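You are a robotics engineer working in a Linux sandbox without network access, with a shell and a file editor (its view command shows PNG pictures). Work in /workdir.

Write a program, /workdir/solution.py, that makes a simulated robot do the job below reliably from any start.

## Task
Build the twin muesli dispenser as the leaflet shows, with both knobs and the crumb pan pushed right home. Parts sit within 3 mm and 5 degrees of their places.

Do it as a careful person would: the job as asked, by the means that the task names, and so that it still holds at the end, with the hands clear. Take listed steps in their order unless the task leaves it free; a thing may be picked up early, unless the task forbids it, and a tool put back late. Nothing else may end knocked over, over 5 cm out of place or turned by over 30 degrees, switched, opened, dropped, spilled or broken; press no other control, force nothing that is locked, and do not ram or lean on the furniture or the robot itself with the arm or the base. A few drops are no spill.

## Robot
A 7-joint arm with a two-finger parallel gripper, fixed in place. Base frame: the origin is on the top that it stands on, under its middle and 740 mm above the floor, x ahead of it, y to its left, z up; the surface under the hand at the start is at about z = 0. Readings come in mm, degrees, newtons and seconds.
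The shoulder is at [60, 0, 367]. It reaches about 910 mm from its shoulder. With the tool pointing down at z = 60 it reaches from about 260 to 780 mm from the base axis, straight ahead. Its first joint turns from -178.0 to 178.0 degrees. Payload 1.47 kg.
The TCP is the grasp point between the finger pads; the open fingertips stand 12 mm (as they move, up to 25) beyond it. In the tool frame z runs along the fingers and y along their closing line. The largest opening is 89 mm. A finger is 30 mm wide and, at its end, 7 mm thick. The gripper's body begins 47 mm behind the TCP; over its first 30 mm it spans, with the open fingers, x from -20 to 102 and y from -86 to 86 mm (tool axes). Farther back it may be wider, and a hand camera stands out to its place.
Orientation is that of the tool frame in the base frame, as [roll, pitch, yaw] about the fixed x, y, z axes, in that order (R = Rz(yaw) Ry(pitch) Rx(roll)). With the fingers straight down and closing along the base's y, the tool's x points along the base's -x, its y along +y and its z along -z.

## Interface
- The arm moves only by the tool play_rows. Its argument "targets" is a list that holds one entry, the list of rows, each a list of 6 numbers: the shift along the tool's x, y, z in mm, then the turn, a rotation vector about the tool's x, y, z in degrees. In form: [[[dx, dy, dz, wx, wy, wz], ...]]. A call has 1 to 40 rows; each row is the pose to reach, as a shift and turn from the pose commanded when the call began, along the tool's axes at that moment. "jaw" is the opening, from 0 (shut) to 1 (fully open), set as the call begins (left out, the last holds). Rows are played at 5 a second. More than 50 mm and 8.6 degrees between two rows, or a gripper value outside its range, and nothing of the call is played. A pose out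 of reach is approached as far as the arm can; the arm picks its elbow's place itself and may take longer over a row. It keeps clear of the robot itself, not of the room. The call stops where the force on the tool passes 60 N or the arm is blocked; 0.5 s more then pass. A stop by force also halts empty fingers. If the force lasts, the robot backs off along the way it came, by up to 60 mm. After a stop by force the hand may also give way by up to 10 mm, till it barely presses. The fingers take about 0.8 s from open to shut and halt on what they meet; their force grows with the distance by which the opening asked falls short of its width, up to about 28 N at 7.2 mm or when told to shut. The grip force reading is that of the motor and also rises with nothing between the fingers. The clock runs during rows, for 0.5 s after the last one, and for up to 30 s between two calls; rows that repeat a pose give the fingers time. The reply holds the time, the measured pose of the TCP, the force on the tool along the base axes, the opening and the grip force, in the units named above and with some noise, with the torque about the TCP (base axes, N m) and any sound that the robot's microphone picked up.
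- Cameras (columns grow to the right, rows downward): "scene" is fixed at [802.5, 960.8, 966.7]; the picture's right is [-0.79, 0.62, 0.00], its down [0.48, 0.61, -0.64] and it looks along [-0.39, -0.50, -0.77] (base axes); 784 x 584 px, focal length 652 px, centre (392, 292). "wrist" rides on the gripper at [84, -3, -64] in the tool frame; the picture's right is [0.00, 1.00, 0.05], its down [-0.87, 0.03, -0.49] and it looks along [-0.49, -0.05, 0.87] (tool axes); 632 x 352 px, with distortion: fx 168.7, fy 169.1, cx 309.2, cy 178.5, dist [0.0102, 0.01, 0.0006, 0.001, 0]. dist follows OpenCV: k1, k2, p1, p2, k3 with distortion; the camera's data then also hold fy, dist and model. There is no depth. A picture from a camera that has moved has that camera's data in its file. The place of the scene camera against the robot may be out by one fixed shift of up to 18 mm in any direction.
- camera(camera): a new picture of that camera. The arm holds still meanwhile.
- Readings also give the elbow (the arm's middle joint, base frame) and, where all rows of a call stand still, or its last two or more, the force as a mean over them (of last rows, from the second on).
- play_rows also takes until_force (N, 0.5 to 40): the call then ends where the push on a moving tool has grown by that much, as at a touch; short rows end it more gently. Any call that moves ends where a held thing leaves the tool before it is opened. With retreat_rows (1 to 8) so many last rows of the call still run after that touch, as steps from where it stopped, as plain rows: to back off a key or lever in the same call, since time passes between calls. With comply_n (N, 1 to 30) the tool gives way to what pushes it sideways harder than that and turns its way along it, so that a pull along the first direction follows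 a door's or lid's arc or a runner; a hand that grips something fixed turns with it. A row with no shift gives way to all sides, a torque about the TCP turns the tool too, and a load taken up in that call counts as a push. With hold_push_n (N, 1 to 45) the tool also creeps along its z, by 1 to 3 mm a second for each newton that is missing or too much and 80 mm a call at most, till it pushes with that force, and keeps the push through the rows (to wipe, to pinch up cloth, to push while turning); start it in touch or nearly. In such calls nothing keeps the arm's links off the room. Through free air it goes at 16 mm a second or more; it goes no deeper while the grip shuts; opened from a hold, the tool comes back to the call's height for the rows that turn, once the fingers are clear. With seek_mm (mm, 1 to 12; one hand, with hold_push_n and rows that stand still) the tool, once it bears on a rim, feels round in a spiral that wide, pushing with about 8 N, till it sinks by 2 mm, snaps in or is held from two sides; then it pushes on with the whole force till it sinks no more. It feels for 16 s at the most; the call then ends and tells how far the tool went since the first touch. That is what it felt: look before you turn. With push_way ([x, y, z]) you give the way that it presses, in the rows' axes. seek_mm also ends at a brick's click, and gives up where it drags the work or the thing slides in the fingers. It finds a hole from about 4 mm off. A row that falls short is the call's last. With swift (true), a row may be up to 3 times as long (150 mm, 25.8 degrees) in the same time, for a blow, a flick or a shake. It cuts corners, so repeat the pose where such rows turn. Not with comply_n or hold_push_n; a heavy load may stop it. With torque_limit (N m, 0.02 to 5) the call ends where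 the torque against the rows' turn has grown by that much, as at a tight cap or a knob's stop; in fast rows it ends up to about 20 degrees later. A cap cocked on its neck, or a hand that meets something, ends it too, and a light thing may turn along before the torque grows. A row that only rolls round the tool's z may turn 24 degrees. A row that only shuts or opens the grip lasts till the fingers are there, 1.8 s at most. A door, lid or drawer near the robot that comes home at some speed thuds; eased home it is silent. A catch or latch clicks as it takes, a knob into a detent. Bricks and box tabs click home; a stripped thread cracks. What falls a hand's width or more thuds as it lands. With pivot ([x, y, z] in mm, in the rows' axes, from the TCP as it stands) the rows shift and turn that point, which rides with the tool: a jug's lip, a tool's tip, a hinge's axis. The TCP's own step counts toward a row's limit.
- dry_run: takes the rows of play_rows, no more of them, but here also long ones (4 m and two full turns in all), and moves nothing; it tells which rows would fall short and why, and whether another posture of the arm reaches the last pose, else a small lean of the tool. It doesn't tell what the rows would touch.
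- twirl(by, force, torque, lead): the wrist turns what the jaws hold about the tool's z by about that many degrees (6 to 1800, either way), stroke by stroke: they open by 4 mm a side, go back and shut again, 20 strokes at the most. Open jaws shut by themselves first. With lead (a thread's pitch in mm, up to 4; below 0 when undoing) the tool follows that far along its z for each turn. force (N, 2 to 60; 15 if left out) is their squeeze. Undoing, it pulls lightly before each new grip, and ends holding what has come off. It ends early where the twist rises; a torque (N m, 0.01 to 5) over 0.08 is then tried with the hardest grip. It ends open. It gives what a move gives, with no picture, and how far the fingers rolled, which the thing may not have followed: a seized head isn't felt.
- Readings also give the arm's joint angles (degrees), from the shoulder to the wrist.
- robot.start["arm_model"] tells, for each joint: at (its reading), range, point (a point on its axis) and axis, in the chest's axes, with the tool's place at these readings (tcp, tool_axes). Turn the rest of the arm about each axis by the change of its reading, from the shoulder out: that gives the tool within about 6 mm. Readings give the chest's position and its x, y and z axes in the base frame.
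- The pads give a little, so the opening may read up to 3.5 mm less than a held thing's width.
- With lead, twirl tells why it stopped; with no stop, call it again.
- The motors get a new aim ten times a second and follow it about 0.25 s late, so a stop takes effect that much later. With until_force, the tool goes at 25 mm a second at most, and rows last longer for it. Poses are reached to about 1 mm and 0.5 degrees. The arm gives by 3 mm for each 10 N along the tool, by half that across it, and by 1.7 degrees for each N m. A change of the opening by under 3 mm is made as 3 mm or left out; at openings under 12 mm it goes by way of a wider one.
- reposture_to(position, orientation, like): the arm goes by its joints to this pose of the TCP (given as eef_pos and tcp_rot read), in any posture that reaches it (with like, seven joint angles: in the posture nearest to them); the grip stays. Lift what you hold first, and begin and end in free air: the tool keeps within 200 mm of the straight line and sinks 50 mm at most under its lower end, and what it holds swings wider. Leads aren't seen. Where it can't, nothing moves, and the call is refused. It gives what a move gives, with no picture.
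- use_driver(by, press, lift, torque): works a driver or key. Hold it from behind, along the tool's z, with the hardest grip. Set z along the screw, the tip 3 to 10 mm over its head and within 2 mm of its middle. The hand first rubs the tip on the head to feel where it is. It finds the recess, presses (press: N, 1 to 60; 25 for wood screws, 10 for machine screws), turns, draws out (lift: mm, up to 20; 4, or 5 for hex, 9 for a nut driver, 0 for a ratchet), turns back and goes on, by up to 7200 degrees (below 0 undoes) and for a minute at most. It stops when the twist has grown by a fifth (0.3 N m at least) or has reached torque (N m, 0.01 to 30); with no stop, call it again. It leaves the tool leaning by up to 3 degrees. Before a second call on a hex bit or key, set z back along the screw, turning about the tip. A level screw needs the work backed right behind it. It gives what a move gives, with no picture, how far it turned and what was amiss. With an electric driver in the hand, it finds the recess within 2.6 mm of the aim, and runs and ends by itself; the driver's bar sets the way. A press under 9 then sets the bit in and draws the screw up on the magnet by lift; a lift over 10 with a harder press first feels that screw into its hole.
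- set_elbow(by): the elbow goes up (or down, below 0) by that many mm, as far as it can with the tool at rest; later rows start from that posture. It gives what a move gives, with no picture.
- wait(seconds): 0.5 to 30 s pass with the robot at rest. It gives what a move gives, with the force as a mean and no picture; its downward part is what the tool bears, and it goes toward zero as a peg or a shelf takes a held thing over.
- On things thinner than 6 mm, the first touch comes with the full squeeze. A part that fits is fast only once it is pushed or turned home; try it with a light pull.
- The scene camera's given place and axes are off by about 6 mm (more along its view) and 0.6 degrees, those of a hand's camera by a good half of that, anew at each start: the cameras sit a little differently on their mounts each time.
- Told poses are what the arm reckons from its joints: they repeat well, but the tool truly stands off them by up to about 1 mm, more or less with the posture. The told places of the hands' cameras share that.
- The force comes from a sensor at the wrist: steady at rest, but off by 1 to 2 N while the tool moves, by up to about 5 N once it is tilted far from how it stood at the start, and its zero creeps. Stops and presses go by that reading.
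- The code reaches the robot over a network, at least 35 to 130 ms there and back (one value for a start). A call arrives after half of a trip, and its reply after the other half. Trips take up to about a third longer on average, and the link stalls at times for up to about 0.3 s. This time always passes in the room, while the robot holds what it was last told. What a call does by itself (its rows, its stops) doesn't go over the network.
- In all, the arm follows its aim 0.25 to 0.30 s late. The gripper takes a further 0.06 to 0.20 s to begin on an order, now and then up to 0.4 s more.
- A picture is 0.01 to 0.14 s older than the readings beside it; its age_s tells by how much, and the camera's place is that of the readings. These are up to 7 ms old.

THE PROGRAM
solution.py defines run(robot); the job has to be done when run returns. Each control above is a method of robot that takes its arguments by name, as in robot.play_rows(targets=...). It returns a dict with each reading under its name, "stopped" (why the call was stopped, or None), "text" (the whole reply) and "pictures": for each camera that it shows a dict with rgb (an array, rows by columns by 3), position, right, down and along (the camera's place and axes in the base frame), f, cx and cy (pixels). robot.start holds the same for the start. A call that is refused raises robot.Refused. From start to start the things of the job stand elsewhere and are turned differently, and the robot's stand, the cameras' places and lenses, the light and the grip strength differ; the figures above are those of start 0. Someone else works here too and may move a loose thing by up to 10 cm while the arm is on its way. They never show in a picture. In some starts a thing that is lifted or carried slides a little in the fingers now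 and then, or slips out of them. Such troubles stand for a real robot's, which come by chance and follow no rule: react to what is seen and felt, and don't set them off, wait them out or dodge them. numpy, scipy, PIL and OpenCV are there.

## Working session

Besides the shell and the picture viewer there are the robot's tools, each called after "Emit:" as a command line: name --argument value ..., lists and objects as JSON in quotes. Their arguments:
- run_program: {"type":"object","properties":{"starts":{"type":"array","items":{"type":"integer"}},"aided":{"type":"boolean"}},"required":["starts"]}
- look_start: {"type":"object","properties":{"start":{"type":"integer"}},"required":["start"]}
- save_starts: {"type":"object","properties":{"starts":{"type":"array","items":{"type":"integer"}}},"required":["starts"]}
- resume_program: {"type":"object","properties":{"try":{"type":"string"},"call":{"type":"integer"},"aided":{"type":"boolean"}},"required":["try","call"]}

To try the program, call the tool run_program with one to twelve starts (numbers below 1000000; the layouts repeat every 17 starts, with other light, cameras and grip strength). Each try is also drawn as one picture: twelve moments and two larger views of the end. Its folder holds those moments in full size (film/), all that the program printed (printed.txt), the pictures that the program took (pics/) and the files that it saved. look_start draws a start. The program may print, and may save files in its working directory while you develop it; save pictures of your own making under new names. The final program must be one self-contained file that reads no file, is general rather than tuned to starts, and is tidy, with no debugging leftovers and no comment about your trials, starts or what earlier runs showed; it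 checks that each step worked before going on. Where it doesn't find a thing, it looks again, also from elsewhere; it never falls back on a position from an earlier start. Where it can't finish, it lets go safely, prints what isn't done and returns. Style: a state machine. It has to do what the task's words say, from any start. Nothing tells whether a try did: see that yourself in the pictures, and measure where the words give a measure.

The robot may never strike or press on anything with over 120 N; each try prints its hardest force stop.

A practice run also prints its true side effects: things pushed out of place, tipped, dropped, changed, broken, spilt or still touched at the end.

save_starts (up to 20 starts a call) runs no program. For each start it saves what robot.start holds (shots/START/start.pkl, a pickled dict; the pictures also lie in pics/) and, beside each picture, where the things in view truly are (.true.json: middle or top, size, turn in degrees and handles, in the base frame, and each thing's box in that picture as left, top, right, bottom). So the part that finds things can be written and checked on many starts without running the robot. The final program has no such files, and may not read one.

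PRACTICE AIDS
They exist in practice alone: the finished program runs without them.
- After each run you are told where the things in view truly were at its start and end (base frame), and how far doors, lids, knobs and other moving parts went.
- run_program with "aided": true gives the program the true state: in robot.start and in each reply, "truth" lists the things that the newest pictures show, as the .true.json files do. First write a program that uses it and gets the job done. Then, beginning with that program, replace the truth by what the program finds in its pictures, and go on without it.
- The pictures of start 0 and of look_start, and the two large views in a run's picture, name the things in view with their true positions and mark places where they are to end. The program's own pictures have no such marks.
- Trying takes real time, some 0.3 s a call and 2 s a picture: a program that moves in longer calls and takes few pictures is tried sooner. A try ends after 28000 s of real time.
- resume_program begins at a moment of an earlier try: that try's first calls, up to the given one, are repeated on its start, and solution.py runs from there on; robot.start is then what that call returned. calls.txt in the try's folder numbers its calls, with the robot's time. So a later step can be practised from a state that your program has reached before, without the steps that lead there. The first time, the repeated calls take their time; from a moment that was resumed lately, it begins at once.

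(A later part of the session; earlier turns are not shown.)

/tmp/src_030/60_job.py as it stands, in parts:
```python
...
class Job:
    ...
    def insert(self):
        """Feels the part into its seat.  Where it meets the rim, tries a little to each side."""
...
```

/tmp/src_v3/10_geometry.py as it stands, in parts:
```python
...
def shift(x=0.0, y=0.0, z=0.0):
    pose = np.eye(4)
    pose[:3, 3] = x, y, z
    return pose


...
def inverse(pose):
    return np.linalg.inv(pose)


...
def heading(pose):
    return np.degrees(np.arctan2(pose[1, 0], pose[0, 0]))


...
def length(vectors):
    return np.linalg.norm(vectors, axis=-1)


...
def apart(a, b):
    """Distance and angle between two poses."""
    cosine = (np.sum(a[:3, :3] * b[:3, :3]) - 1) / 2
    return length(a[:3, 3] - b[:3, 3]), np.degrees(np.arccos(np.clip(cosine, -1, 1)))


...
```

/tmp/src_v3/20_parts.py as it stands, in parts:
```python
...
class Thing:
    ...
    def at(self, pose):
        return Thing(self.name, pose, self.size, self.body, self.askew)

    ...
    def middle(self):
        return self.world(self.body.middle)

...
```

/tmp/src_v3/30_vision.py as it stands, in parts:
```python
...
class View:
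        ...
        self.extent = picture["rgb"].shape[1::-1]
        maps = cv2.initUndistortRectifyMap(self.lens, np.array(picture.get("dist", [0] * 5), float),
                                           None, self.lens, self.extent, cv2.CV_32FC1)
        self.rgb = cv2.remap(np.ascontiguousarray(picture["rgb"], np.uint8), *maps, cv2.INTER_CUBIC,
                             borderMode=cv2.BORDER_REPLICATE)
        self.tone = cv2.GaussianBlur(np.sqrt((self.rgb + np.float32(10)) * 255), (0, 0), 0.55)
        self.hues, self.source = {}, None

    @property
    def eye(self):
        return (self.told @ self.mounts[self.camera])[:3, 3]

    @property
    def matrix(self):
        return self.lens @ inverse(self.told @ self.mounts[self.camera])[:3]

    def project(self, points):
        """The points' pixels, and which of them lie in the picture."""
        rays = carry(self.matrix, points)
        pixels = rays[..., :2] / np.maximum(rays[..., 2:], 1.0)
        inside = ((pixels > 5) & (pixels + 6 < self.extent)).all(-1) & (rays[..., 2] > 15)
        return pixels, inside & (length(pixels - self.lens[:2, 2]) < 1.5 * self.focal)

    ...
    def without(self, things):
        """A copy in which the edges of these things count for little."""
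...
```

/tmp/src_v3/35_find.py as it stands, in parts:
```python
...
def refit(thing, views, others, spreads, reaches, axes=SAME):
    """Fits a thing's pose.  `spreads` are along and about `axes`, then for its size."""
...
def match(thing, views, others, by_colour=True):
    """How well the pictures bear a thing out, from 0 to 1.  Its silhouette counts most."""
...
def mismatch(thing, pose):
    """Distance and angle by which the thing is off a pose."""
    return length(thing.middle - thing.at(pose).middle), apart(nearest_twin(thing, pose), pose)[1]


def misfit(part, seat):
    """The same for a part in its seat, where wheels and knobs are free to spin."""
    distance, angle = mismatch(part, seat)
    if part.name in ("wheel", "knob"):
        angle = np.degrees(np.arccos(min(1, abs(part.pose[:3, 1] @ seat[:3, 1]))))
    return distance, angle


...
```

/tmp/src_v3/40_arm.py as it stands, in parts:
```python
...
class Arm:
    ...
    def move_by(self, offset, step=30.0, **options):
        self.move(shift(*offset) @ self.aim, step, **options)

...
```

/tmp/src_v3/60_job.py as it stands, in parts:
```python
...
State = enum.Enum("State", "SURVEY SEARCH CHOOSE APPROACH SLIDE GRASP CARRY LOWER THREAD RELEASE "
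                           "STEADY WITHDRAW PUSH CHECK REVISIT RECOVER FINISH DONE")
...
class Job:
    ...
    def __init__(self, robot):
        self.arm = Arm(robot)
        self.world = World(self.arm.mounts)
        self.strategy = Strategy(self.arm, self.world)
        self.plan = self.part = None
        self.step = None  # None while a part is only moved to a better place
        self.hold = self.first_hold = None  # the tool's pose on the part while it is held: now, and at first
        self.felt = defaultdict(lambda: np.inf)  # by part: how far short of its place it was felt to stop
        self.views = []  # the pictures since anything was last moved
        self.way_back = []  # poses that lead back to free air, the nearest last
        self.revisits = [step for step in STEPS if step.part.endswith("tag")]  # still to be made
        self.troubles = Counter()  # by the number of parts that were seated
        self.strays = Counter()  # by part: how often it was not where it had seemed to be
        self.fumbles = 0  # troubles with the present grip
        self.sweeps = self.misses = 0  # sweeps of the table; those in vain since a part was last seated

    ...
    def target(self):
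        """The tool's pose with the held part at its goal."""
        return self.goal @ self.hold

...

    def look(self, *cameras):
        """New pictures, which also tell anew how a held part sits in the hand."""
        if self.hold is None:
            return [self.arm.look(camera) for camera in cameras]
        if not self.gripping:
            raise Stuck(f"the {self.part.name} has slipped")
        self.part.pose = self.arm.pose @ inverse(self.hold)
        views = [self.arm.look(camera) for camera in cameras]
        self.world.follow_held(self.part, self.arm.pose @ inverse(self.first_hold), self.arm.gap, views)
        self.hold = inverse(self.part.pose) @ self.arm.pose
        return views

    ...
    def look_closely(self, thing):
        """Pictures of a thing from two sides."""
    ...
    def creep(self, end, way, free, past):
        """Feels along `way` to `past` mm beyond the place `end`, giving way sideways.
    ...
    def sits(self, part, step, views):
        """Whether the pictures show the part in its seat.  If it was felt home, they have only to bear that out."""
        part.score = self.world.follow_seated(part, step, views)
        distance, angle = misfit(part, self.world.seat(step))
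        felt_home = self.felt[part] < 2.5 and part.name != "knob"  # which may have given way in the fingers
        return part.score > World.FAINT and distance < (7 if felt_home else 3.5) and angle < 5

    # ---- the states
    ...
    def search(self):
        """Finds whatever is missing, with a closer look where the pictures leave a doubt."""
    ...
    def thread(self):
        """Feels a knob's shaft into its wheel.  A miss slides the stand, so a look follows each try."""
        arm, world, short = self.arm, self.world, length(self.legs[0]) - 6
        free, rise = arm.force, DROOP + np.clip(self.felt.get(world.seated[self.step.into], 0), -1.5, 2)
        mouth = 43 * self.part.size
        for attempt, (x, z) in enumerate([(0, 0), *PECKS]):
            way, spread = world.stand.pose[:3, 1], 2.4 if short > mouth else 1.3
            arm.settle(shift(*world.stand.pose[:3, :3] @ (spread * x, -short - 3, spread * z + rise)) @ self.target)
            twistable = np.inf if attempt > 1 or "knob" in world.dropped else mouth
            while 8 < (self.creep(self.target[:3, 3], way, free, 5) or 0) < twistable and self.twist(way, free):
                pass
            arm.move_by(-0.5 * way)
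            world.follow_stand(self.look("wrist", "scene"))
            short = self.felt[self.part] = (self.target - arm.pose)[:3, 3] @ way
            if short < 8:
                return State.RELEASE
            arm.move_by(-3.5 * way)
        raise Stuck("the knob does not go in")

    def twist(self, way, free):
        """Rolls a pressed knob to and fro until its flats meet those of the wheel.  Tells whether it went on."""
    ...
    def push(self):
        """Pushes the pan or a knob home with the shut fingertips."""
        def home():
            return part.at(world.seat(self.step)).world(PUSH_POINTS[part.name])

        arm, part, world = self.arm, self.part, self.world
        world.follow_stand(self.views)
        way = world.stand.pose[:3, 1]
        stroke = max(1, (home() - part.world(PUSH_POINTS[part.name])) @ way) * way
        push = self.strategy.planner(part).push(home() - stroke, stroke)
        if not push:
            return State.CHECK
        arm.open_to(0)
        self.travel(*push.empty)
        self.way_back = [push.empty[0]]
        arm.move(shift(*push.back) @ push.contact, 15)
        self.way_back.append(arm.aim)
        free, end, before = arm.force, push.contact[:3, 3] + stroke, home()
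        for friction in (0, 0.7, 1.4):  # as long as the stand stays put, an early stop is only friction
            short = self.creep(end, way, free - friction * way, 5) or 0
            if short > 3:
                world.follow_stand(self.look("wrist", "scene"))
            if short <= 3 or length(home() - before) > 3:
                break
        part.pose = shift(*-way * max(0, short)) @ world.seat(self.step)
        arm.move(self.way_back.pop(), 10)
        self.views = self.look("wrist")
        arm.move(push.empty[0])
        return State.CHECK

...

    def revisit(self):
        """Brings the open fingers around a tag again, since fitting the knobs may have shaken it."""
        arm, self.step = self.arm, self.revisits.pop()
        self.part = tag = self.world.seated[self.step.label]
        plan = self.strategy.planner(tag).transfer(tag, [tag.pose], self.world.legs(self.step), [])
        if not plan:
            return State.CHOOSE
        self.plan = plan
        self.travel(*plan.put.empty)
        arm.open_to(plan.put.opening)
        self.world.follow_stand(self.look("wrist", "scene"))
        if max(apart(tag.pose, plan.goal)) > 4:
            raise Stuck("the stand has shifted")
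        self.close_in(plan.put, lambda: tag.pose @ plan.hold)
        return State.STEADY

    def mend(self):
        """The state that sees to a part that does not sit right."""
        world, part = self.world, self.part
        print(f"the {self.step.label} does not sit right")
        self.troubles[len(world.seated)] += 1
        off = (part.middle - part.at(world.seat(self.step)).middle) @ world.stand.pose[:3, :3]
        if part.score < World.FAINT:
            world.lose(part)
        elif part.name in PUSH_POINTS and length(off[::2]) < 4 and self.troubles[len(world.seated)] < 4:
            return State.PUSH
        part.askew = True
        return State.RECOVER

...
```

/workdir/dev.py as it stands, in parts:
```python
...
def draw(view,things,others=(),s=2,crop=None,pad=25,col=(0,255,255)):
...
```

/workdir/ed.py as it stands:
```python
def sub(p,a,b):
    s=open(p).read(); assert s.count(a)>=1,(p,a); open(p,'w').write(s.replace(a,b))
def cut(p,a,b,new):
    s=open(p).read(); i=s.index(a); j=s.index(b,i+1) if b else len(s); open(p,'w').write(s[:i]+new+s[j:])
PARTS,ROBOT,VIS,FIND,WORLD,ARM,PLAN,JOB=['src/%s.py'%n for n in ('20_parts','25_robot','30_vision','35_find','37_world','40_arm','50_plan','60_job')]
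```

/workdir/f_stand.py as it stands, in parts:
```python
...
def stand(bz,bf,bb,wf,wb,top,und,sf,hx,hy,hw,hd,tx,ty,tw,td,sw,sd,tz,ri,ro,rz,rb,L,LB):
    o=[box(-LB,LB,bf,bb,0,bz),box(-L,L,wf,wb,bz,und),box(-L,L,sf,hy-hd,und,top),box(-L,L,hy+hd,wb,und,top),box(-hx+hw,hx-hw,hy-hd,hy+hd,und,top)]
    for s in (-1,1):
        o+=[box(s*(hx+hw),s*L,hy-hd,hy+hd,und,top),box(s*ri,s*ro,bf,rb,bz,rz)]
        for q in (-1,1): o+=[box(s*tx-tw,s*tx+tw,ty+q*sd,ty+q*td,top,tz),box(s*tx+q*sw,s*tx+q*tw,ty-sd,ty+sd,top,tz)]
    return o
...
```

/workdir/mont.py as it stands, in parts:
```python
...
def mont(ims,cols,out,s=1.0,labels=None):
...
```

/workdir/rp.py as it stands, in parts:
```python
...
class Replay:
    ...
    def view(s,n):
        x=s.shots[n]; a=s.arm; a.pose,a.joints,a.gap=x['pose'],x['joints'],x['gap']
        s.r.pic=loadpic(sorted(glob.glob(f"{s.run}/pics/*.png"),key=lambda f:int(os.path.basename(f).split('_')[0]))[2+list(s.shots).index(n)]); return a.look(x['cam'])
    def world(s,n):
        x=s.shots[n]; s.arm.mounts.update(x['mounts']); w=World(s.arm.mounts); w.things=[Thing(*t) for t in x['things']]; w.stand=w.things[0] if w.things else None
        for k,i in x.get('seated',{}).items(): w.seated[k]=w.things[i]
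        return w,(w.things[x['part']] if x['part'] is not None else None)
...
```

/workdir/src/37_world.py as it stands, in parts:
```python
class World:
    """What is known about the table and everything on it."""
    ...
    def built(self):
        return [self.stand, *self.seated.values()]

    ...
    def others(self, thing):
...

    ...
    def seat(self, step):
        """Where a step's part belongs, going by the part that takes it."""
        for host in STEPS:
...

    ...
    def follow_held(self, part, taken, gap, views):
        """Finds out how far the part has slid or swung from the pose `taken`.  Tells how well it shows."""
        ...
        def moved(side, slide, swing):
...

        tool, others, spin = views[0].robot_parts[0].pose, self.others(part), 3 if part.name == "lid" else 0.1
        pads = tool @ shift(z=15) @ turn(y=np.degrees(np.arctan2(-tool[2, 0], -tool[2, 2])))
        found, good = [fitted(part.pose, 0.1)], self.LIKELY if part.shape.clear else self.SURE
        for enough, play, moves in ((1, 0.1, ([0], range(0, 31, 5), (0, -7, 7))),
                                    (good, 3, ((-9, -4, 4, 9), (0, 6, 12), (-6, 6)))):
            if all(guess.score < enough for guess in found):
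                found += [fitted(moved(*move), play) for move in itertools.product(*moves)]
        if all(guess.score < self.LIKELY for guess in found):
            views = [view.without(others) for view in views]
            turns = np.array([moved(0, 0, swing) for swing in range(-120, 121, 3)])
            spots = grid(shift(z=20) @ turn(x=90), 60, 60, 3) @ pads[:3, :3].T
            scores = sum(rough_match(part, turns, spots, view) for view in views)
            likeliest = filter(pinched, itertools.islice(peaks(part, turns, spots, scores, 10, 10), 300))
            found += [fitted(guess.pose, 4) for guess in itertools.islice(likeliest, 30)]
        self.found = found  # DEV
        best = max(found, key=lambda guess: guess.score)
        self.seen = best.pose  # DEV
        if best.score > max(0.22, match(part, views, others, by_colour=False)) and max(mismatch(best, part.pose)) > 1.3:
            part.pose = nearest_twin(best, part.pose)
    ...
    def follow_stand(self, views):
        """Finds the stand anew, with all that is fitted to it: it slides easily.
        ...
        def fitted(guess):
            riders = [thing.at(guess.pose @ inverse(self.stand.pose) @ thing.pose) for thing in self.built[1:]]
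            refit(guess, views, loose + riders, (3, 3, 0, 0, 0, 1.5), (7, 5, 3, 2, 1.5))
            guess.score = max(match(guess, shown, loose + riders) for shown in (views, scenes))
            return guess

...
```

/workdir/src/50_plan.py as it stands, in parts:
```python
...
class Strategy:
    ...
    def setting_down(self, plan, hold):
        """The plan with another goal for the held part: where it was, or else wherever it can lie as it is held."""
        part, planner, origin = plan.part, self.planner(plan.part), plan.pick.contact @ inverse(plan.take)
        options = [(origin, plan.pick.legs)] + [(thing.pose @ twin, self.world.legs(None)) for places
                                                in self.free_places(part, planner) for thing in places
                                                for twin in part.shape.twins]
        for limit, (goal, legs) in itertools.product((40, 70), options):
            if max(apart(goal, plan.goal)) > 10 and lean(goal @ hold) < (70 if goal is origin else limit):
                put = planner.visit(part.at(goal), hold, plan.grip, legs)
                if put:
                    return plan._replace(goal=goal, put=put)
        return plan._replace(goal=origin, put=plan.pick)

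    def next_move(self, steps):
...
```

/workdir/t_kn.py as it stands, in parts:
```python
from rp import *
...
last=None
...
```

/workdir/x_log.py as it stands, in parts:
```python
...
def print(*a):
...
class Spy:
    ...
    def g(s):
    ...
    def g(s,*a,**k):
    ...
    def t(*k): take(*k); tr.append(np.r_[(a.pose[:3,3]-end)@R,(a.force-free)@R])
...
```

```bash
cd /workdir && export OMP_NUM_THREADS=1 OPENBLAS_NUM_THREADS=1; cat > t.py <<'E'
from rp import *
R=Replay('060_start141'); N=[n for n,x in R.shots.items() if x['state']=='thread']; print(N); ims=[]
for n in N[::2]:
    w,p=R.world(n); V=[R.view(n),R.view(n+1)]; x=R.shots[n]
    ims.append(draw(V[0],w.things,w.things,1.5))
    print('now',[round(match(p,[v],w.others(p),by_colour=False),2) for v in V])
    p0=p.pose; w.follow_held(p,p.pose,x['gap'],V); print([(round(g.raw[0],2),g.raw[1],np.round(mismatch(g,p0)).tolist()) for g in sorted(w.found,key=lambda g:-g.score)[:4]],w.found[0].raw)
    ims.append(draw(V[0],[p],w.things,1.5)); p.pose=p0
    s0=w.stand.pose
    for k in range(3):
        s=w.follow_stand(V); d=inverse(s0)@w.stand.pose; print(round(s,2),d[:2,3].round(1),round(heading(d),1),w.stand.middle.round(1),round(heading(w.stand.pose),1))
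    print([(t['centre'],t['yaw']) for m in (n,n+1) for t in R.shots[m]['truth'] if 'stand' in t['name']])
for n in [n for n in R.shots if 646<n<650]: ims.append(cv2.resize(R.view(n).rgb[:,:,::-1],ims[0].shape[1::-1]))
mont(ims,2,'v/a.png')
E
python3 t.py
```

```text
[480, 481, 589, 590]
now [np.float64(0.38), np.float64(0.0)]
[(np.float64(0.42), 0.1, [0.0, 0.0]), (np.float64(0.42), 0.1, [0.0, 0.0]), (np.float64(0.41), 3, [4.0, 1.0]), (np.float64(0.39), 3, [5.0, 1.0])] (np.float64(0.41686658977316415), 0.1)
0.55 [1.7 4.5] 0.6 [ 312.9 -145.9   66.8] 33.9
0.68 [1.1 7.4] 1.7 [ 310.8 -143.9   66.8] 35.0
0.72 [0.7 8.8] 2.3 [ 309.7 -143.    66.8] 35.5
[([311.0, -143.0, 68.0], 36.0), ([311.0, -143.0, 68.0], 36.0)]
now [np.float64(0.3), np.float64(0.0)]
[(np.float64(0.44), 4, [24.0, 39.0]), (np.float64(0.37), 4, [2.0, 2.0]), (np.float64(0.37), 3, [5.0, 1.0]), (np.float64(0.37), 3, [6.0, 1.0])] (np.float64(0.28625288350634365), 0.1)
0.73 [-0.2  2.3] -0.6 [ 304.3 -135.7   66.8] 36.1
0.73 [-0.2  2.4] -0.6 [ 304.3 -135.7   66.8] 36.1
0.73 [-0.2  2.4] -0.6 [ 304.3 -135.7   66.8] 36.1
[([305.0, -136.0, 68.0], 36.0), ([305.0, -136.0, 68.0], 36.0)]
```

View /workdir/v/a.png

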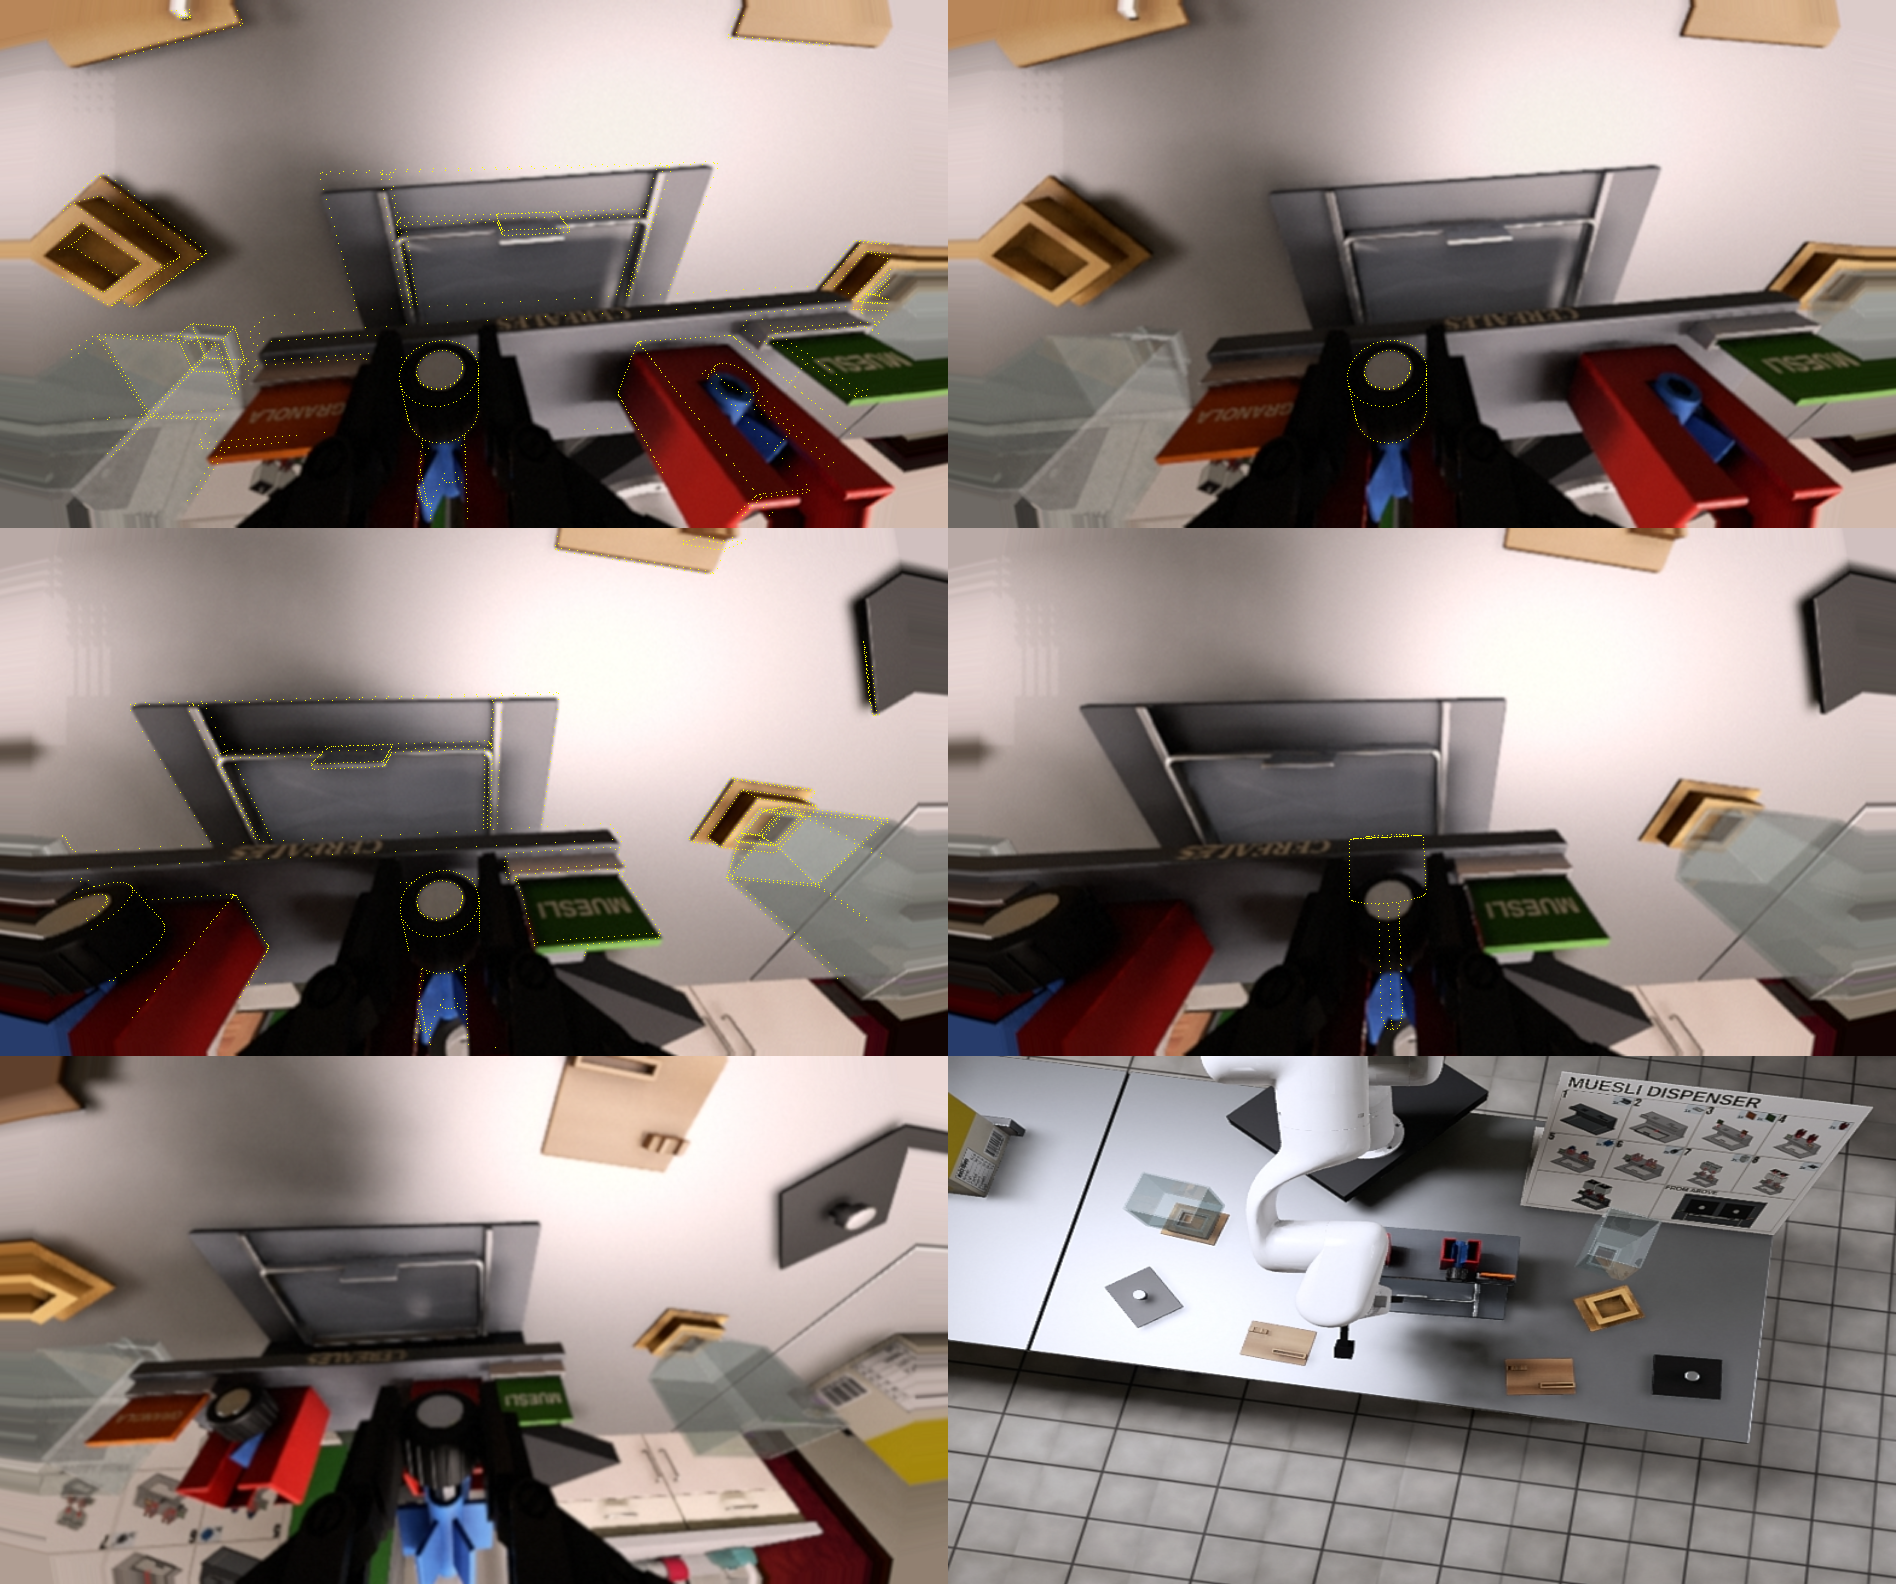

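```bash
cd /workdir && python3 - <<'E'
import glob,re,collections,numpy as np
S=collections.defaultdict(list)
for f in sorted(glob.glob('runs/0[3-6]*/log.txt')):
    part=None
    for l in open(f):
        m=re.search(r'== (.*) cost',l)
        if m: part=m.group(1).split()[-1]
        for m in re.finditer(r'held\[([-\d.,]+)\|(-?\d+)\]',l):
            v=np.array(m.group(1).split(','),float); st=l.split()[1].split('>')[0]; S[part,st].append(int(m.group(2)))
            if (abs(v[-1])>9 or np.hypot(*v[:2])>9 or part=='knob' and abs(v).max()>3.5) and part!='hopper': print(f[5:-8],l.split()[0],st,part,m.group(0))
for k,v in S.items(): print(k,len(v),np.percentile(v,[0,5,25,50]).round(),'below36',sum(x<36 for x in v))
E
```

```text
031_start41 #935 carry knob held[-0.2,-3.1,-6.8|36]
031_start41 #1049 thread knob held[-0.2,-3.2,-6.7|36]
031_start41 #1049 thread knob held[-0.3,-2.8,-6.8|39]
031_start41 #1049 thread knob held[-0.2,-3.1,-6.7|34]
031_start41 #1049 thread knob held[-0.2,-3.1,-6.7|36]
031_start41 #1214 thread knob held[-0.9,-3,-7|43]
031_start41 #1449 thread knob held[-0.5,-1.7,-6.7|39]
031_start41 #1615 thread knob held[-0.3,-3.6,-6.3|35]
034_start51 #358 carry tag held[-1.8,1.6,9.9|44]
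034_start55 #283 carry tag held[-11,8,0.1|46]
037_start76 #285 carry lid held[-19,16,-7.3|12]
039_start89 #84 carry pan held[0,9.8,0|46]
039_start89 #669 thread knob held[0.1,-3.7,-5.7|28]
039_start93 #465 carry wheel held[-0.4,16,6.4|30]
039_start93 #472 carry wheel held[0.2,15,-6.3|30]
039_start93 #472 carry wheel held[4.8,30,6.9|30]
039_start93 #481 carry wheel held[13,30,6.1|33]
039_start93 #490 carry wheel held[-76,-21,-13|12]
039_start93 #490 carry wheel held[-90,-53,-28|10]
039_start93 #519 carry wheel held[-76,-26,-2.1|12]
039_start93 #519 carry wheel held[-89,-54,-28|11]
039_start93 #550 carry wheel held[-90,-53,-29|10]
039_start93 #581 carry wheel held[-69,-20,0.8|20]
039_start93 #581 carry wheel held[-85,-49,21|25]
039_start93 #623 carry wheel held[-3.4,9.5,-0.7|27]
040_start76 #427 carry chute held[0,11,1.3|51]
040_start93 #323 carry tag held[8.3,8.3,-6.6|37]
040_start93 #722 carry knob held[0.3,3.7,5.9|41]
042_start75 #370 carry tag held[2.3,0.5,-13|57]
043_start115 #587 carry knob held[-2.9,4.5,3.5|42]
043_start79 #498 carry knob held[-3.6,1.9,-1.8|46]
043_start80 #210 carry tag held[-1.2,15,-7.1|57]
043_start80 #601 carry knob held[0.1,-4.5,-6.3|38]
043_start82 #571 carry knob held[-4.4,3.4,-0.3|43]
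044_start83 #322 carry chute held[4.7,27,-5.7|62]
044_start83 #425 carry wheel held[3.9,2.3,9.1|57]
050_start105 #559 carry knob held[-4,1.8,-1.5|44]
051_start123 #175 carry tag held[-8.9,5.9,3.7|55]
051_start123 #242 carry tag held[8.6,-9.2,2.6|39]
051_start123 #293 carry tag held[1.7,13,-1.4|55]
051_start123 #299 carry tag held[-4,-16,-6.4|52]
051_start123 #852 carry knob held[-6,2.4,-3.4|43]
056_start161 #450 carry chute held[0.1,31,-0.1|57]
056_start161 #721 carry knob held[0.3,3.6,6.5|49]
056_start565 #462 carry wheel held[9.4,-26,-25|23]
056_start565 #469 carry wheel held[-9.3,26,25|27]
060_start141 #592 thread knob held[24,-3.4,-39|34]
060_start141 #598 carry knob held[-25,3.6,44|33]
060_start141 #649 carry knob held[5.9,-67,-78|36]
('pan', 'carry') 116 [42. 45. 52. 55.] below36 0
('lid', 'carry') 230 [ 2. 51. 59. 64.] below36 4
('tag', 'carry') 243 [32. 46. 53. 59.] below36 1
('chute', 'carry') 217 [42. 53. 60. 64.] below36 0
('wheel', 'carry') 282 [10. 20. 56. 62.] below36 37
('knob', 'carry') 240 [32. 37. 43. 48.] below36 4
('hopper', 'carry') 219 [11. 23. 41. 45.] below36 36
('knob', 'thread') 175 [24. 29. 35. 39.] below36 45
(None, 'thread') 1 [27. 27. 27. 27.] below36 1
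('hopper', 'grasp') 9 [23. 25. 37. 38.] below36 2
```

```bash
cd /workdir && export OMP_NUM_THREADS=1 OPENBLAS_NUM_THREADS=1; for f in runs/04[2-9]*/log.txt runs/05*/log.txt; do awk -v f=$(echo $f | cut -d/ -f2) '/knob cost/{p=1} /hopper cost|revisit/{p=0} p&&/thread>|push>|check>/{s=$0; gsub(/held\[[^]]*\]/,"",s); gsub(/#[0-9]+ /,"",s); gsub(/>[A-Za-z]+/,"",s); gsub(/ Fmax [0-9.]+,/," F",s); gsub(/,[0-9.]+\)/,")",s); gsub(/ cpu[0-9]+/,"",s); gsub(/  +/," ",s); o=o" "s} END{if(o~/push/)print f,o}' $f; done | sed -E 's/stand\[[-0-9.]+,([-0-9.]+),[^]]*\]/s\1/g; s/seated\[[-0-9.]+,([-0-9.]+),[^]|]*/Y[\1/g' | cut -c1-420
```

```text
042_start75  thread creep(16 F2.8) creep(5.8 F3.2) creep(5.6 F2.6) creep(3.6 F2.6) creep(4.7 F2.8) creep(2.8 F2.6) s1.3 check s9.7 Y[-11|60] Y[-11|61] push s0 creep(4.3 F2.6) s1 creep(3 F1.5) s-0.1 creep(None F1.2) check s4 Y[0.3|44] thread creep(14 F2.6) creep(5.5 F2.7) creep(3.9 F2.4) creep(3.8 F2.6) creep(5.6 F2.3) creep(5.6 F2.5) creep(5.3 F2.6) s19 creep(9.8 F2) creep(5.3 F2.5) creep(5.1 F2.7) creep(2 F2.1) cree
043_start115  thread creep(-3.6 F2.6) s-0.6 check s-0.3 Y[0.4|52] thread creep(45 F2.8) s0 creep(12 F3.5) creep(5.7 F3.3) creep(5.7 F3.5) creep(3.3 F3.1) creep(5.8 F2.6) creep(6 F2.5) s5.7 push s1.2 creep(3 F1.6) s0.6 creep(1.3 F2) check s0.2 Y[-4.8|45] Y[-1.7|51]
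043_start80  thread creep(15 F3.8) creep(None F1) creep(2.1 F1.1) s-0.1 push s-0.2 creep(-0.1 F2.7) check s0.4 Y[-0.5|56] thread creep(46 F3) s0.1 creep(46 F2.9) s0 creep(46 F2) creep(2.8 F4.4) s0.1 creep(41 F3.8) s0.2 creep(42 F2.8) s-0.2 creep(41 F3.5) creep(6.8 F6.2) s0.5 creep(42 F2.5) creep(6.6 F4.3) s0.1 creep(42 F3.8) s0.2 creep(41 F3.1) s0.2 creep(42 F2.5) creep(6.8 F4.7) s0 check knob[-1.4,0.3,0|67] thread c
043_start82  thread creep(0.7 F2.5) s-1.2 check s-0.2 Y[0.9|50] thread creep(52 F2.8) s0.4 creep(49 F3.1) s0.1 creep(33 F2.3) creep(None F0.4) creep(2.2 F3.3) s-0.2 push s0.2 creep(-2.2 F2.7) check s1 Y[0.4|48]
056_start565  thread creep(-2.2 F2.5) s-0.2 check s-0.4 Y[0|51] check knob[1.1,-0.4,0.5|74] thread creep(6 F2.5) s0.5 push s0 creep(1.7 F2.2) check s0.2 Y[-4.2|41] Y[-3.1|47]
```

```bash
cd /workdir && export OMP_NUM_THREADS=1 OPENBLAS_NUM_THREADS=1; awk '/knob cost/{p=1} /hopper cost|revisit/{p=0} p&&/thread>|push>|check>|knob/' runs/042_start75/log.txt | sed -E 's/held\[[^]]*\]//g' | cut -c1-700; python3 t_kn.py 042_start75 | grep knob | cut -c1-420 | sed -n '1,2p;7,9p'; for r in 043_start115 056_start565; do python3 t_kn.py $r | tail -2;  tail -1 runs/$r/log.txt; done
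```

```text
#719 choose>APPR == right knob cost 35 w30 lean 0,0  cpu9
#732 approach>GRAS  knob[0.2,-0.2,-0.3|62] knob[-0.1,0.5,-0.5|64] knob[0,-0.1,-0.4|54]
#780 thread>RELE  creep(16 Fmax 0.5,2.8,0.5) creep(5.8 Fmax 0,3.2,0.1) creep(5.6 Fmax 0.3,2.6,0.3) creep(3.6 Fmax 0.1,2.6,0.6) creep(4.7 Fmax 0.7,2.8,0.6) creep(2.8 Fmax 0.8,2.6,0.2)  stand[2.1,1.3,0.7|36]
the right knob does not sit right
#791 check>PUSH  stand[-0.6,9.7,1.9|70] seated[-1.1,-11,-0.7,1.2,0.1,-1|60] seated[-1.2,-11,-0.4,1.6,0.1,-1.2|61]
#823 push>CHEC  stand[0,0,0|71] creep(4.3 Fmax 1,2.6,1.1) stand[-0.2,1,0.1|69] creep(3 Fmax 0.6,1.5,0.4) stand[0.1,-0.1,-0.1|71] creep(None Fmax 0.5,1.2,0.6)
#825 check>CHOO  stand[-0.5,4,0.9|72] seated[-0.4,0.3,0,-0.1,0,0.7|44]
#825 choose>APPR == left knob cost 43 w30 lean 0,0 
#837 approach>GRAS  knob[0,-0.1,-0.2|59] knob[-0.1,0.1,-0.2|67] knob[-0.1,0.2,-0.1|55]
#916 thread>RELE  creep(14 Fmax 1.3,2.6,1) creep(5.5 Fmax 0.1,2.7,0.1) creep(3.9 Fmax 0.6,2.4,0.7) creep(3.8 Fmax 0.2,2.6,0.3) creep(5.6 Fmax 0.3,2.3,0.5) creep(5.6 Fmax 1.1,2.5,0.6) creep(5.3 Fmax 0.4,2.6,0.6)  stand[0,19,-4|70] creep(9.8 Fmax 0.6,2,0.3) creep(5.3 Fmax 0.3,2.5,0.3) creep(5.1 Fmax 0.8,2.7,0.2) creep(2 Fmax 0.2,2.1,0.3) creep(3.4 Fmax 0.1,2.5,0.1)  stand[-0.7,4.9,-0.9|65]
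the left knob does not sit right
#927 check>PUSH  stand[0,1,-0.2|68] seated[-0.3,-6.3,-1.2,1.7,0,-0.2|46] seated[-0.6,-6.6,-0.6,1.6,15,0.4|51]
#946 push>CHEC  stand[0,0,0|69] creep(-1 Fmax 0.7,2.6,1)
#948 check>CHOO  stand[0,0.6,-0.2|70] seated[0.3,-0.4,0.4,-0.2,-0.1,-0.4|43]
756 right knob -49.8(0.1,1.7) F0.2,0.1,-0.1 | -48.0(-0.4,1.3) F0.2,0.1,0.0 | -45.7(-0.2,1.4) F0.5,0.0,0.0 | -43.3(0.3,1.2) F0.2,0.1,0.0 | -41.3(-0.4,1.9) F0.3,0.2,-0.2 | -38.9(-0.1,1.4) F0.3,0.3,-0.2 | -36.7(0.2,1.6) F0.3,0.2,-0.2 | -34.7(-0.3,1.3) F0.2,0.1,-0.2 | -32.6(0.1,1.3) F0.1,-0.1,-0.5 | -30.3(-0.4,2.1) F0.1,-0.2,0.0 | -22.1(-0.5,1.4) F0.3,-0.2,-0.4 | -15.5(-0.0,2.1) F0.5,-2.8,0.1
758 right knob -5.8(0.8,0.4) F0.0,-3.2,-0.1
807 right knob -23.2(0.6,0.4) F-0.1,-0.0,-0.1 | -21.3(0.0,0.3) F0.0,-0.1,-0.3 | -19.0(0.3,0.2) F0.0,0.0,-0.3 | -17.1(-0.1,0.2) F0.0,0.0,-0.2 | -15.0(0.5,0.1) F0.0,-0.2,-0.2 | -12.6(-0.1,0.1) F0.1,-0.3,-0.3 | -10.5(0.3,0.1) F0.0,-0.2,-0.1 | -8.4(-0.1,-0.2) F0.3,-0.3,0.2 | -6.3(0.3,0.4) F0.4,-1.2,0.0 | -5.6(0.3,0.5) F0.5,-1.5,0.2 | -4.5(-0.1,0.1) F0.6,-2.6,1.0 | -4.3(-0.1,-0.1) F0.8,-2.6,1.1 | -4.3(-0.1,-0.1) F1.0,-2.6
810 right knob -3.0(0.3,0.1) F0.6,-1.5,0.4
820 right knob -1.8(-0.0,0.5) F0.5,-0.1,0.2 | -0.4(0.7,0.6) F-0.4,0.8,0.0 | 0.7(0.4,0.4) F-0.1,0.9,0.1 | 1.1(0.1,1.0) F0.5,-1.2,0.3 | 2.6(0.0,0.3) F0.5,-0.7,0.6 | 4.6(0.6,0.6) F-0.2,-1.1,0.3 | 4.7(0.5,0.9) F0.0,-1.1,0.5 | 6.0(0.1,0.9) F0.4,-0.9,-0.2
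632 approach s ch[330, -45, 147]-130/0 wh[329, -45, 154]50/90 st[384, 2, 64]50/0
692 withdraw w ch[322, -39, 147]-131/0 wh[414, 66, 154]-132/90 kn[427, 55, 154]48/91 ch[416, 66, 147]-132/0 wh[322, -39, 154]49/90 kn[338, -53, 154]49/91 st[377, 7, 64]48/0
END right lid[-2,-0.3,1.9;0,0] mem 762
595 withdraw w ch[271, 447, 133]84/0 wh[256, 319, 140]-96/90 kn[271, 318, 140]84/91 ch[257, 319, 133]84/0 wh[271, 447, 140]84/90
689 withdraw w ch[269, 447, 133]84/0 wh[255, 319, 140]-96/90 kn[271, 318, 140]84/91 ch[257, 319, 133]84/0 wh[268, 446, 140]84/90 kn[290, 444, 139]84/92
END left wheel[-1.1,2.4,0.6;0,0] mem 758
```

```bash
cd /workdir && cat > /tmp/e.py <<'E'
import sys; sys.path.insert(0,'/workdir')
from ed import *
sub(WORLD,'''        if all(guess.score < self.LIKELY for guess in found):
            views = [view.without(others) for view in views]
            turns = np.array([moved(0, 0, swing) for swing in range(-120, 121, 3)])
''','''        if all(guess.score < (self.FAINT if part.shape.hue == "dark" else self.LIKELY) for guess in found):
            views, widest = [view.without(others) for view in views], 120 if part.name == "hopper" else 18
            turns = np.array([moved(0, 0, swing) for swing in range(-widest, widest + 1, 3)])
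''')
sub(WORLD,'''            riders = [thing.at(guess.pose @ inverse(self.stand.pose) @ thing.pose) for thing in self.built[1:]]
            refit(guess, views, loose + riders, (3, 3, 0, 0, 0, 1.5), (7, 5, 3, 2, 1.5))
''','''            for _ in range(4):  # one fit follows it by a few millimetres only
                before = guess.pose
                riders = [thing.at(before @ inverse(self.stand.pose) @ thing.pose) for thing in self.built[1:]]
                refit(guess, views, loose + riders, (3, 3, 0, 0, 0, 1.5), (7, 5, 3, 2, 1.5))
                if max(apart(guess.pose, before)) < 1.2:
                    break
''')
sub(JOB,'''            while 8 < (self.creep(self.target[:3, 3], way, free, 5) or 0) < twistable and self.twist(way, free):
                pass
            arm.move_by(-0.5 * way)
            world.follow_stand(self.look("wrist", "scene"))
''','''            short = self.creep(self.target[:3, 3], way, free, 5) or 0
            while 8 < short < twistable and self.twist(way, free):
                short = self.creep(self.target[:3, 3], way, free, 5) or 0
            arm.move_by(-0.5 * way)
            world.follow_stand(self.look("wrist", "scene", guided=short < mouth))
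''')
sub(JOB,'''    def look(self, *cameras):
        """New pictures, which also tell anew how a held part sits in the hand."""
        if self.hold is None:
''','''    def look(self, *cameras, guided=False):
        """New pictures, which also tell anew how a held part sits in the hand, unless its seat guides it."""
        if self.hold is None or guided:
''')
sub(JOB,'''        return part.score > World.FAINT and distance < (7 if felt_home else 3.5) and angle < 5
''','''        return part.score > World.FAINT and distance < (7 if felt_home else 3.5) and angle < 5
''')
cut(JOB,'''        world.follow_stand(self.views)
        if step.short:  # it is where''','''    def revisit(self):''','''        if part.name == "knob":  # from the front it does not show how far in it is
            self.views = self.views[:1] + self.look_closely(part)
        world.follow_stand(self.views)
        if step.short:  # it is where the push ended, but the stand may have slid on
            self.felt[part] = misfit(part, world.seat(step))[0]
        if not self.sits(part, step, self.views) and not self.sits(part, step, self.views + self.look_closely(part)):
            return self.mend()
        if part.name == "knob" and self.offset[1] < -1.8 and self.pushes[part] < 2:
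            return State.PUSH
        part.pose, part.views, world.seated[step.label] = world.seat(step), [], part
        self.misses = 0
        return State.CHOOSE

''')
sub(JOB,'''        off = (part.middle - part.at(world.seat(self.step)).middle) @ world.stand.pose[:3, :3]
''','')
sub(JOB,'length(off[::2]) < 4 and self.troubles[len(world.seated)] < 4:','length(self.offset[::2]) < 4 and self.troubles[len(world.seated)] % 4:')
sub(JOB,'''    @property
    def legs(self):''','''    @property
    def offset(self):
        """How far the part is from its seat, along the stand's axes."""
        return (self.part.middle - self.part.at(self.world.seat(self.step)).middle) @ self.world.stand.pose[:3, :3]

    @property
    def legs(self):''')
sub(JOB,'''        self.fumbles = 0  # troubles''','''        self.pushes = Counter()  # by part: how often it has been pushed
        self.fumbles = 0  # troubles''')
sub(JOB,'''        world.follow_stand(self.views)
        way = world.stand.pose[:3, 1]
''','''        self.pushes[part] += 1
        world.follow_stand(self.views)
        way = world.stand.pose[:3, 1]
''')
sub(PLAN,'''        return plan._replace(goal=origin, put=plan.pick)
''','''        hanging = part.at(plan.pick.contact @ inverse(hold))  # the last resort is to put it back as it hangs
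        rise = shift(z=part.at(origin).foot - hanging.foot)
        return plan._replace(goal=rise @ hanging.pose, put=plan.pick._replace(contact=rise @ plan.pick.contact))
''')
E
python3 /tmp/e.py; grep -n "def look_closely" -A9 src/60_job.py; grep -n "def check" -A26 src/60_job.py;  grep -n "def mend" -A14 src/60_job.py; sed -n '/^class View/,/^def /p' src/30_vision.py | head -150
```

```text
102:    def look_closely(self, thing):
103-        """Pictures of a thing from two sides."""
104-        views = []
105-        for pose, joints in self.strategy.planner().lookouts(thing, 2, self.arm.joints):
106-            if self.route(joints):
107-                self.travel(pose, joints)
108-                views += self.look("wrist")
109-        return views + self.look("scene")
110-
111-    def sweep(self):
477:    def check(self):
478-        """Makes sure that the part sits right; if it does not, it counts as loose again."""
479-        world, part, step = self.world, self.part, self.step
480-        self.views += self.look("wrist", "scene")
481-        if not step:
482-            part.pose = self.plan.goal
483-            if world.follow(part, self.views) < World.SURE:
484-                world.relocate(part, self.views)
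485-            self.troubles[len(world.seated)] += 0.5
486-            return State.RECOVER
487-        if part.name == "knob":  # from the front it does not show how far in it is
488-            self.views = self.views[:1] + self.look_closely(part)
489-        world.follow_stand(self.views)
490-        if step.short:  # it is where the push ended, but the stand may have slid on
491-            self.felt[part] = misfit(part, world.seat(step))[0]
492-        if not self.sits(part, step, self.views) and not self.sits(part, step, self.views + self.look_closely(part)):
493-            return self.mend()
494-        if part.name == "knob" and self.offset[1] < -1.8 and self.pushes[part] < 2:
495-            return State.PUSH
496-        part.pose, part.views, world.seated[step.label] = world.seat(step), [], part
497-        self.misses = 0
498-        return State.CHOOSE
499-
500-    def revisit(self):
501-        """Brings the open fingers around a tag again, since fitting the knobs may have shaken it."""
502-        arm, self.step = self.arm, self.revisits.pop()
503-        self.part = tag = self.world.seated[self.step.label]
516:    def mend(self):
517-        """The state that sees to a part that does not sit right."""
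518-        world, part = self.world, self.part
519-        print(f"the {self.step.label} does not sit right")
520-        self.troubles[len(world.seated)] += 1
521-        if part.score < World.FAINT:
522-            world.lose(part)
523-        elif part.name in PUSH_POINTS and length(self.offset[::2]) < 4 and self.troubles[len(world.seated)] % 4:
524-            return State.PUSH
525-        part.askew = True
526-        return State.RECOVER
527-
528-    def recover(self):
529-        """Backs out into free air, and decides how to go on."""
530-        arm, world = self.arm, self.world
class View:
    """One picture.  `mounts` holds the corrections to the cameras' told places."""

    SLANTS = 12

    def __init__(self, picture, camera, mounts, robot_parts):
        self.camera, self.mounts, self.robot_parts = camera, mounts, robot_parts
        self.told = placed(picture["position"], [picture["right"], picture["down"], picture["along"]])
        self.focal = picture["f"]
        self.lens = np.array([(self.focal, 0, picture["cx"]),
                              (0, picture.get("fy", self.focal), picture["cy"]), (0, 0, 1)], float)
        self.extent = picture["rgb"].shape[1::-1]
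        maps = cv2.initUndistortRectifyMap(self.lens, np.array(picture.get("dist", [0] * 5), float),
                                           None, self.lens, self.extent, cv2.CV_32FC1)
        self.rgb = cv2.remap(np.ascontiguousarray(picture["rgb"], np.uint8), *maps, cv2.INTER_CUBIC,
                             borderMode=cv2.BORDER_REPLICATE)
        self.tone = cv2.GaussianBlur(np.sqrt((self.rgb + np.float32(10)) * 255), (0, 0), 0.55)
        self.hues, self.source = {}, None

    @property
    def eye(self):
        return (self.told @ self.mounts[self.camera])[:3, 3]

    @property
    def matrix(self):
        return self.lens @ inverse(self.told @ self.mounts[self.camera])[:3]

    def project(self, points):
        """The points' pixels, and which of them lie in the picture."""
        rays = carry(self.matrix, points)
        pixels = rays[..., :2] / np.maximum(rays[..., 2:], 1.0)
        inside = ((pixels > 5) & (pixels + 6 < self.extent)).all(-1) & (rays[..., 2] > 15)
        return pixels, inside & (length(pixels - self.lens[:2, 2]) < 1.5 * self.focal)

    def sees(self, points, things):
        """Which points are in the picture and hidden neither by the robot nor by the things."""
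        seen = self.project(points)[1]
        for blocker in [*things, *self.robot_parts]:
            if seen.any() and not (blocker.shape and blocker.shape.clear):
                seen[seen] = ~blocker.hides(points[seen], self.eye)
        return seen

    def detail(self, points):
        """Pixels per mm at these points."""
        return self.focal / length(points - self.eye)

    def edge_points(self, thing, others=()):
        """Indices, pixels and pixel normals of the thing's edge points that are in sight."""
        outline = thing.shape.outline
        index = np.flatnonzero(outline.showing(thing.local(self.eye)))
        points = thing.world(outline.points[index])
        pixels = self.project(points)[0]
        along = self.project(thing.world(outline.points[index] + outline.ways[index]))[0] - pixels
        seen = length(along) > 0.3 * self.detail(points)
        seen &= self.sees(points, [thing, *(other for other in others if other is not thing)])
        return index[seen], pixels[seen], unit(along[seen]) @ [[0, 1], [-1, 0]]

    def hue(self, name):
        """How well each pixel has this colour, from 0 to 255."""
        if name not in self.hues:
            logs = 2 * np.log(self.tone)
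            chroma = logs[..., ::2] - logs[..., 1:2]
            red, blue = np.moveaxis(chroma - np.median(chroma[::8, ::8], (0, 1)), -1, 0)
            light = logs[..., 1] - cv2.blur(logs[..., 1], (61, 61))
            self.hues[name] = (255 * HUES[name](red, blue, light)).astype(np.uint8)
        return self.hues[name]

    def hue_near(self, name, points):
        """How well the best patch close to each point has this colour, from 0 to 1."""
        patches = cv2.dilate(cv2.blur(self.hue(name), (5, 5)), np.ones((15, 15), np.uint8))
        return sample(patches, self.project(points)[0]) / 255

    def lines(self):
        """For each slant, how clearly an edge runs that way through each pixel (0 to 255)."""
        x, y = np.meshgrid(*[np.arange(-4.0, 5)] * 2)
        slopes = []
        for angle in np.arange(self.SLANTS) * np.pi / self.SLANTS:
            along, across = x * np.cos(angle) + y * np.sin(angle), y * np.cos(angle) - x * np.sin(angle)
            kernel = across * np.exp(-along**2 / 8 - across**2 / 0.9)
            slope = cv2.filter2D(self.tone, -1, kernel / np.sum(kernel * across))
            slopes.append(np.sqrt(cv2.transform(slope * slope, np.ones((1, 3)))))
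        steepest = np.max(slopes, 0)
        grain = np.clip(3 * np.percentile(steepest[::4, ::4], 35), 1.5, 4)
        noise = np.maximum(grain, 2 * cv2.erode(steepest, np.ones((9, 9), np.uint8)))  # shadows fade slowly
        return np.array([
            255 * slope**2 / (slope**2 + noise**2) * (slope > 0.88 * steepest)
            * (slope > 0.75 * cv2.dilate(slope, np.ones((3, 3), np.uint8))) for slope in slopes], np.uint8)

    def near_lines(self):
        """The same, widened by some pixels and less what mere clutter would give."""
        wide = [cv2.GaussianBlur(cv2.dilate(lines, np.ones((3, 3), np.uint8)), (0, 0), 1.3)
                for lines in self.lines]
        return np.array([(lines - 0.6 * cv2.blur(lines, (21, 21))) / 2 for lines in wide], np.int8)

    def cells(self, columns, rows, right, down):
        """The flat indices into `lines` for edges that run (right, down) at these pixels."""
        slants = cv2.phase(right, down).reshape(right.shape) * np.float32(self.SLANTS / np.pi) + 0.5
        width, height = self.extent
        index = slants.astype(np.int32) % self.SLANTS * height + np.clip(rows + 0.5, 0, height - 1).astype(np.int32)
        return index * width + np.clip(columns + 0.5, 0, width - 1).astype(np.int32)

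    def edge_strength(self, pixels, normals):
        """How clearly an edge runs through or right beside each pixel, from 0 to 1."""
        columns, rows = np.moveaxis(pixels + np.multiply.outer((-0.6, 0, 0.6), normals), -1, 0)
        return self.lines.take(self.cells(columns, rows, -normals[:, 1], normals[:, 0].copy())).max(0) / 255

    def glare(self, pixels):
        """How washed out the picture is around each pixel, from 0 to 1."""
        around = sample(self.rgb, pixels + np.array([[(-2, -2)], [(-2, 2)], [(2, -2)], [(2, 2)]]))
        return ramp(around.min((0, 2)), 225, 248)

    def without(self, things):
        """A copy in which the edges of these things count for little."""
        known = np.zeros(self.lines.shape, np.uint8)
        for thing in things:
            index, _, normals = self.edge_points(thing, things)
            if len(index):
                outline, share = thing.shape.outline, np.linspace(-0.5, 0.5, 15)[:, None, None]
                points = outline.points[index] + share * outline.ways[index] * outline.spans[index, None]
                columns, rows = np.moveaxis(self.project(thing.world(points))[0], -1, 0)
                known.put(self.cells(columns, rows, -normals[:, 1], normals[:, 0].copy()), 1)
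        known |= np.roll(known, 1, 0) | np.roll(known, -1, 0)
        known = np.array([cv2.dilate(layer, np.ones((3, 3), np.uint8)) for layer in known], bool)
        rest = copy.copy(self)
        rest.source = self
        rest.lines = np.where(known, np.minimum(self.lines, 70), self.lines)
        rest.near_lines = np.where(known, np.minimum(self.near_lines, 15), self.near_lines)
        return rest

    def nearest_edges(self, pixels, normals, reach):
        """Per pixel: how far along its normal the likeliest edge is, and how clear (0 to 1)."""
        across = np.arange(-np.ceil(reach) - 1.5, np.ceil(reach) + 1.6, 0.5)
        tangents = normals @ [[0, 1], [-1, 0]]
        grid = (pixels[:, None, None] + across[:, None, None] * normals[:, None, None]
                + np.arange(-3, 3.1, 1.5)[:, None] * tangents[:, None, None])
        profile = sample(self.tone, grid).mean(2)
        slope = length(profile[:, 2:] - profile[:, :-2])
        before, here, after = slope[:, :-2], slope[:, 1:-1], slope[:, 2:]
        offsets = across[2:-2] + 0.25 * (after - before) / np.maximum(2 * here - before - after, 1e-3)
        floor = np.maximum(3.0, 0.3 * cv2.dilate(slope, np.ones((1, 13), np.uint8))[:, 1:-1])
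        clear = np.where((here >= before) & (here > after), here**2 / (here**2 + floor**2), 0)
        best = np.argmax(clear * np.exp(-(offsets / reach) ** 2), 1)
        rows = np.arange(len(pixels))
        return np.clip(offsets[rows, best], -2 * reach, 2 * reach), clear[rows, best]


def fit_edges(pairs, others, apply, spreads, reaches):
```

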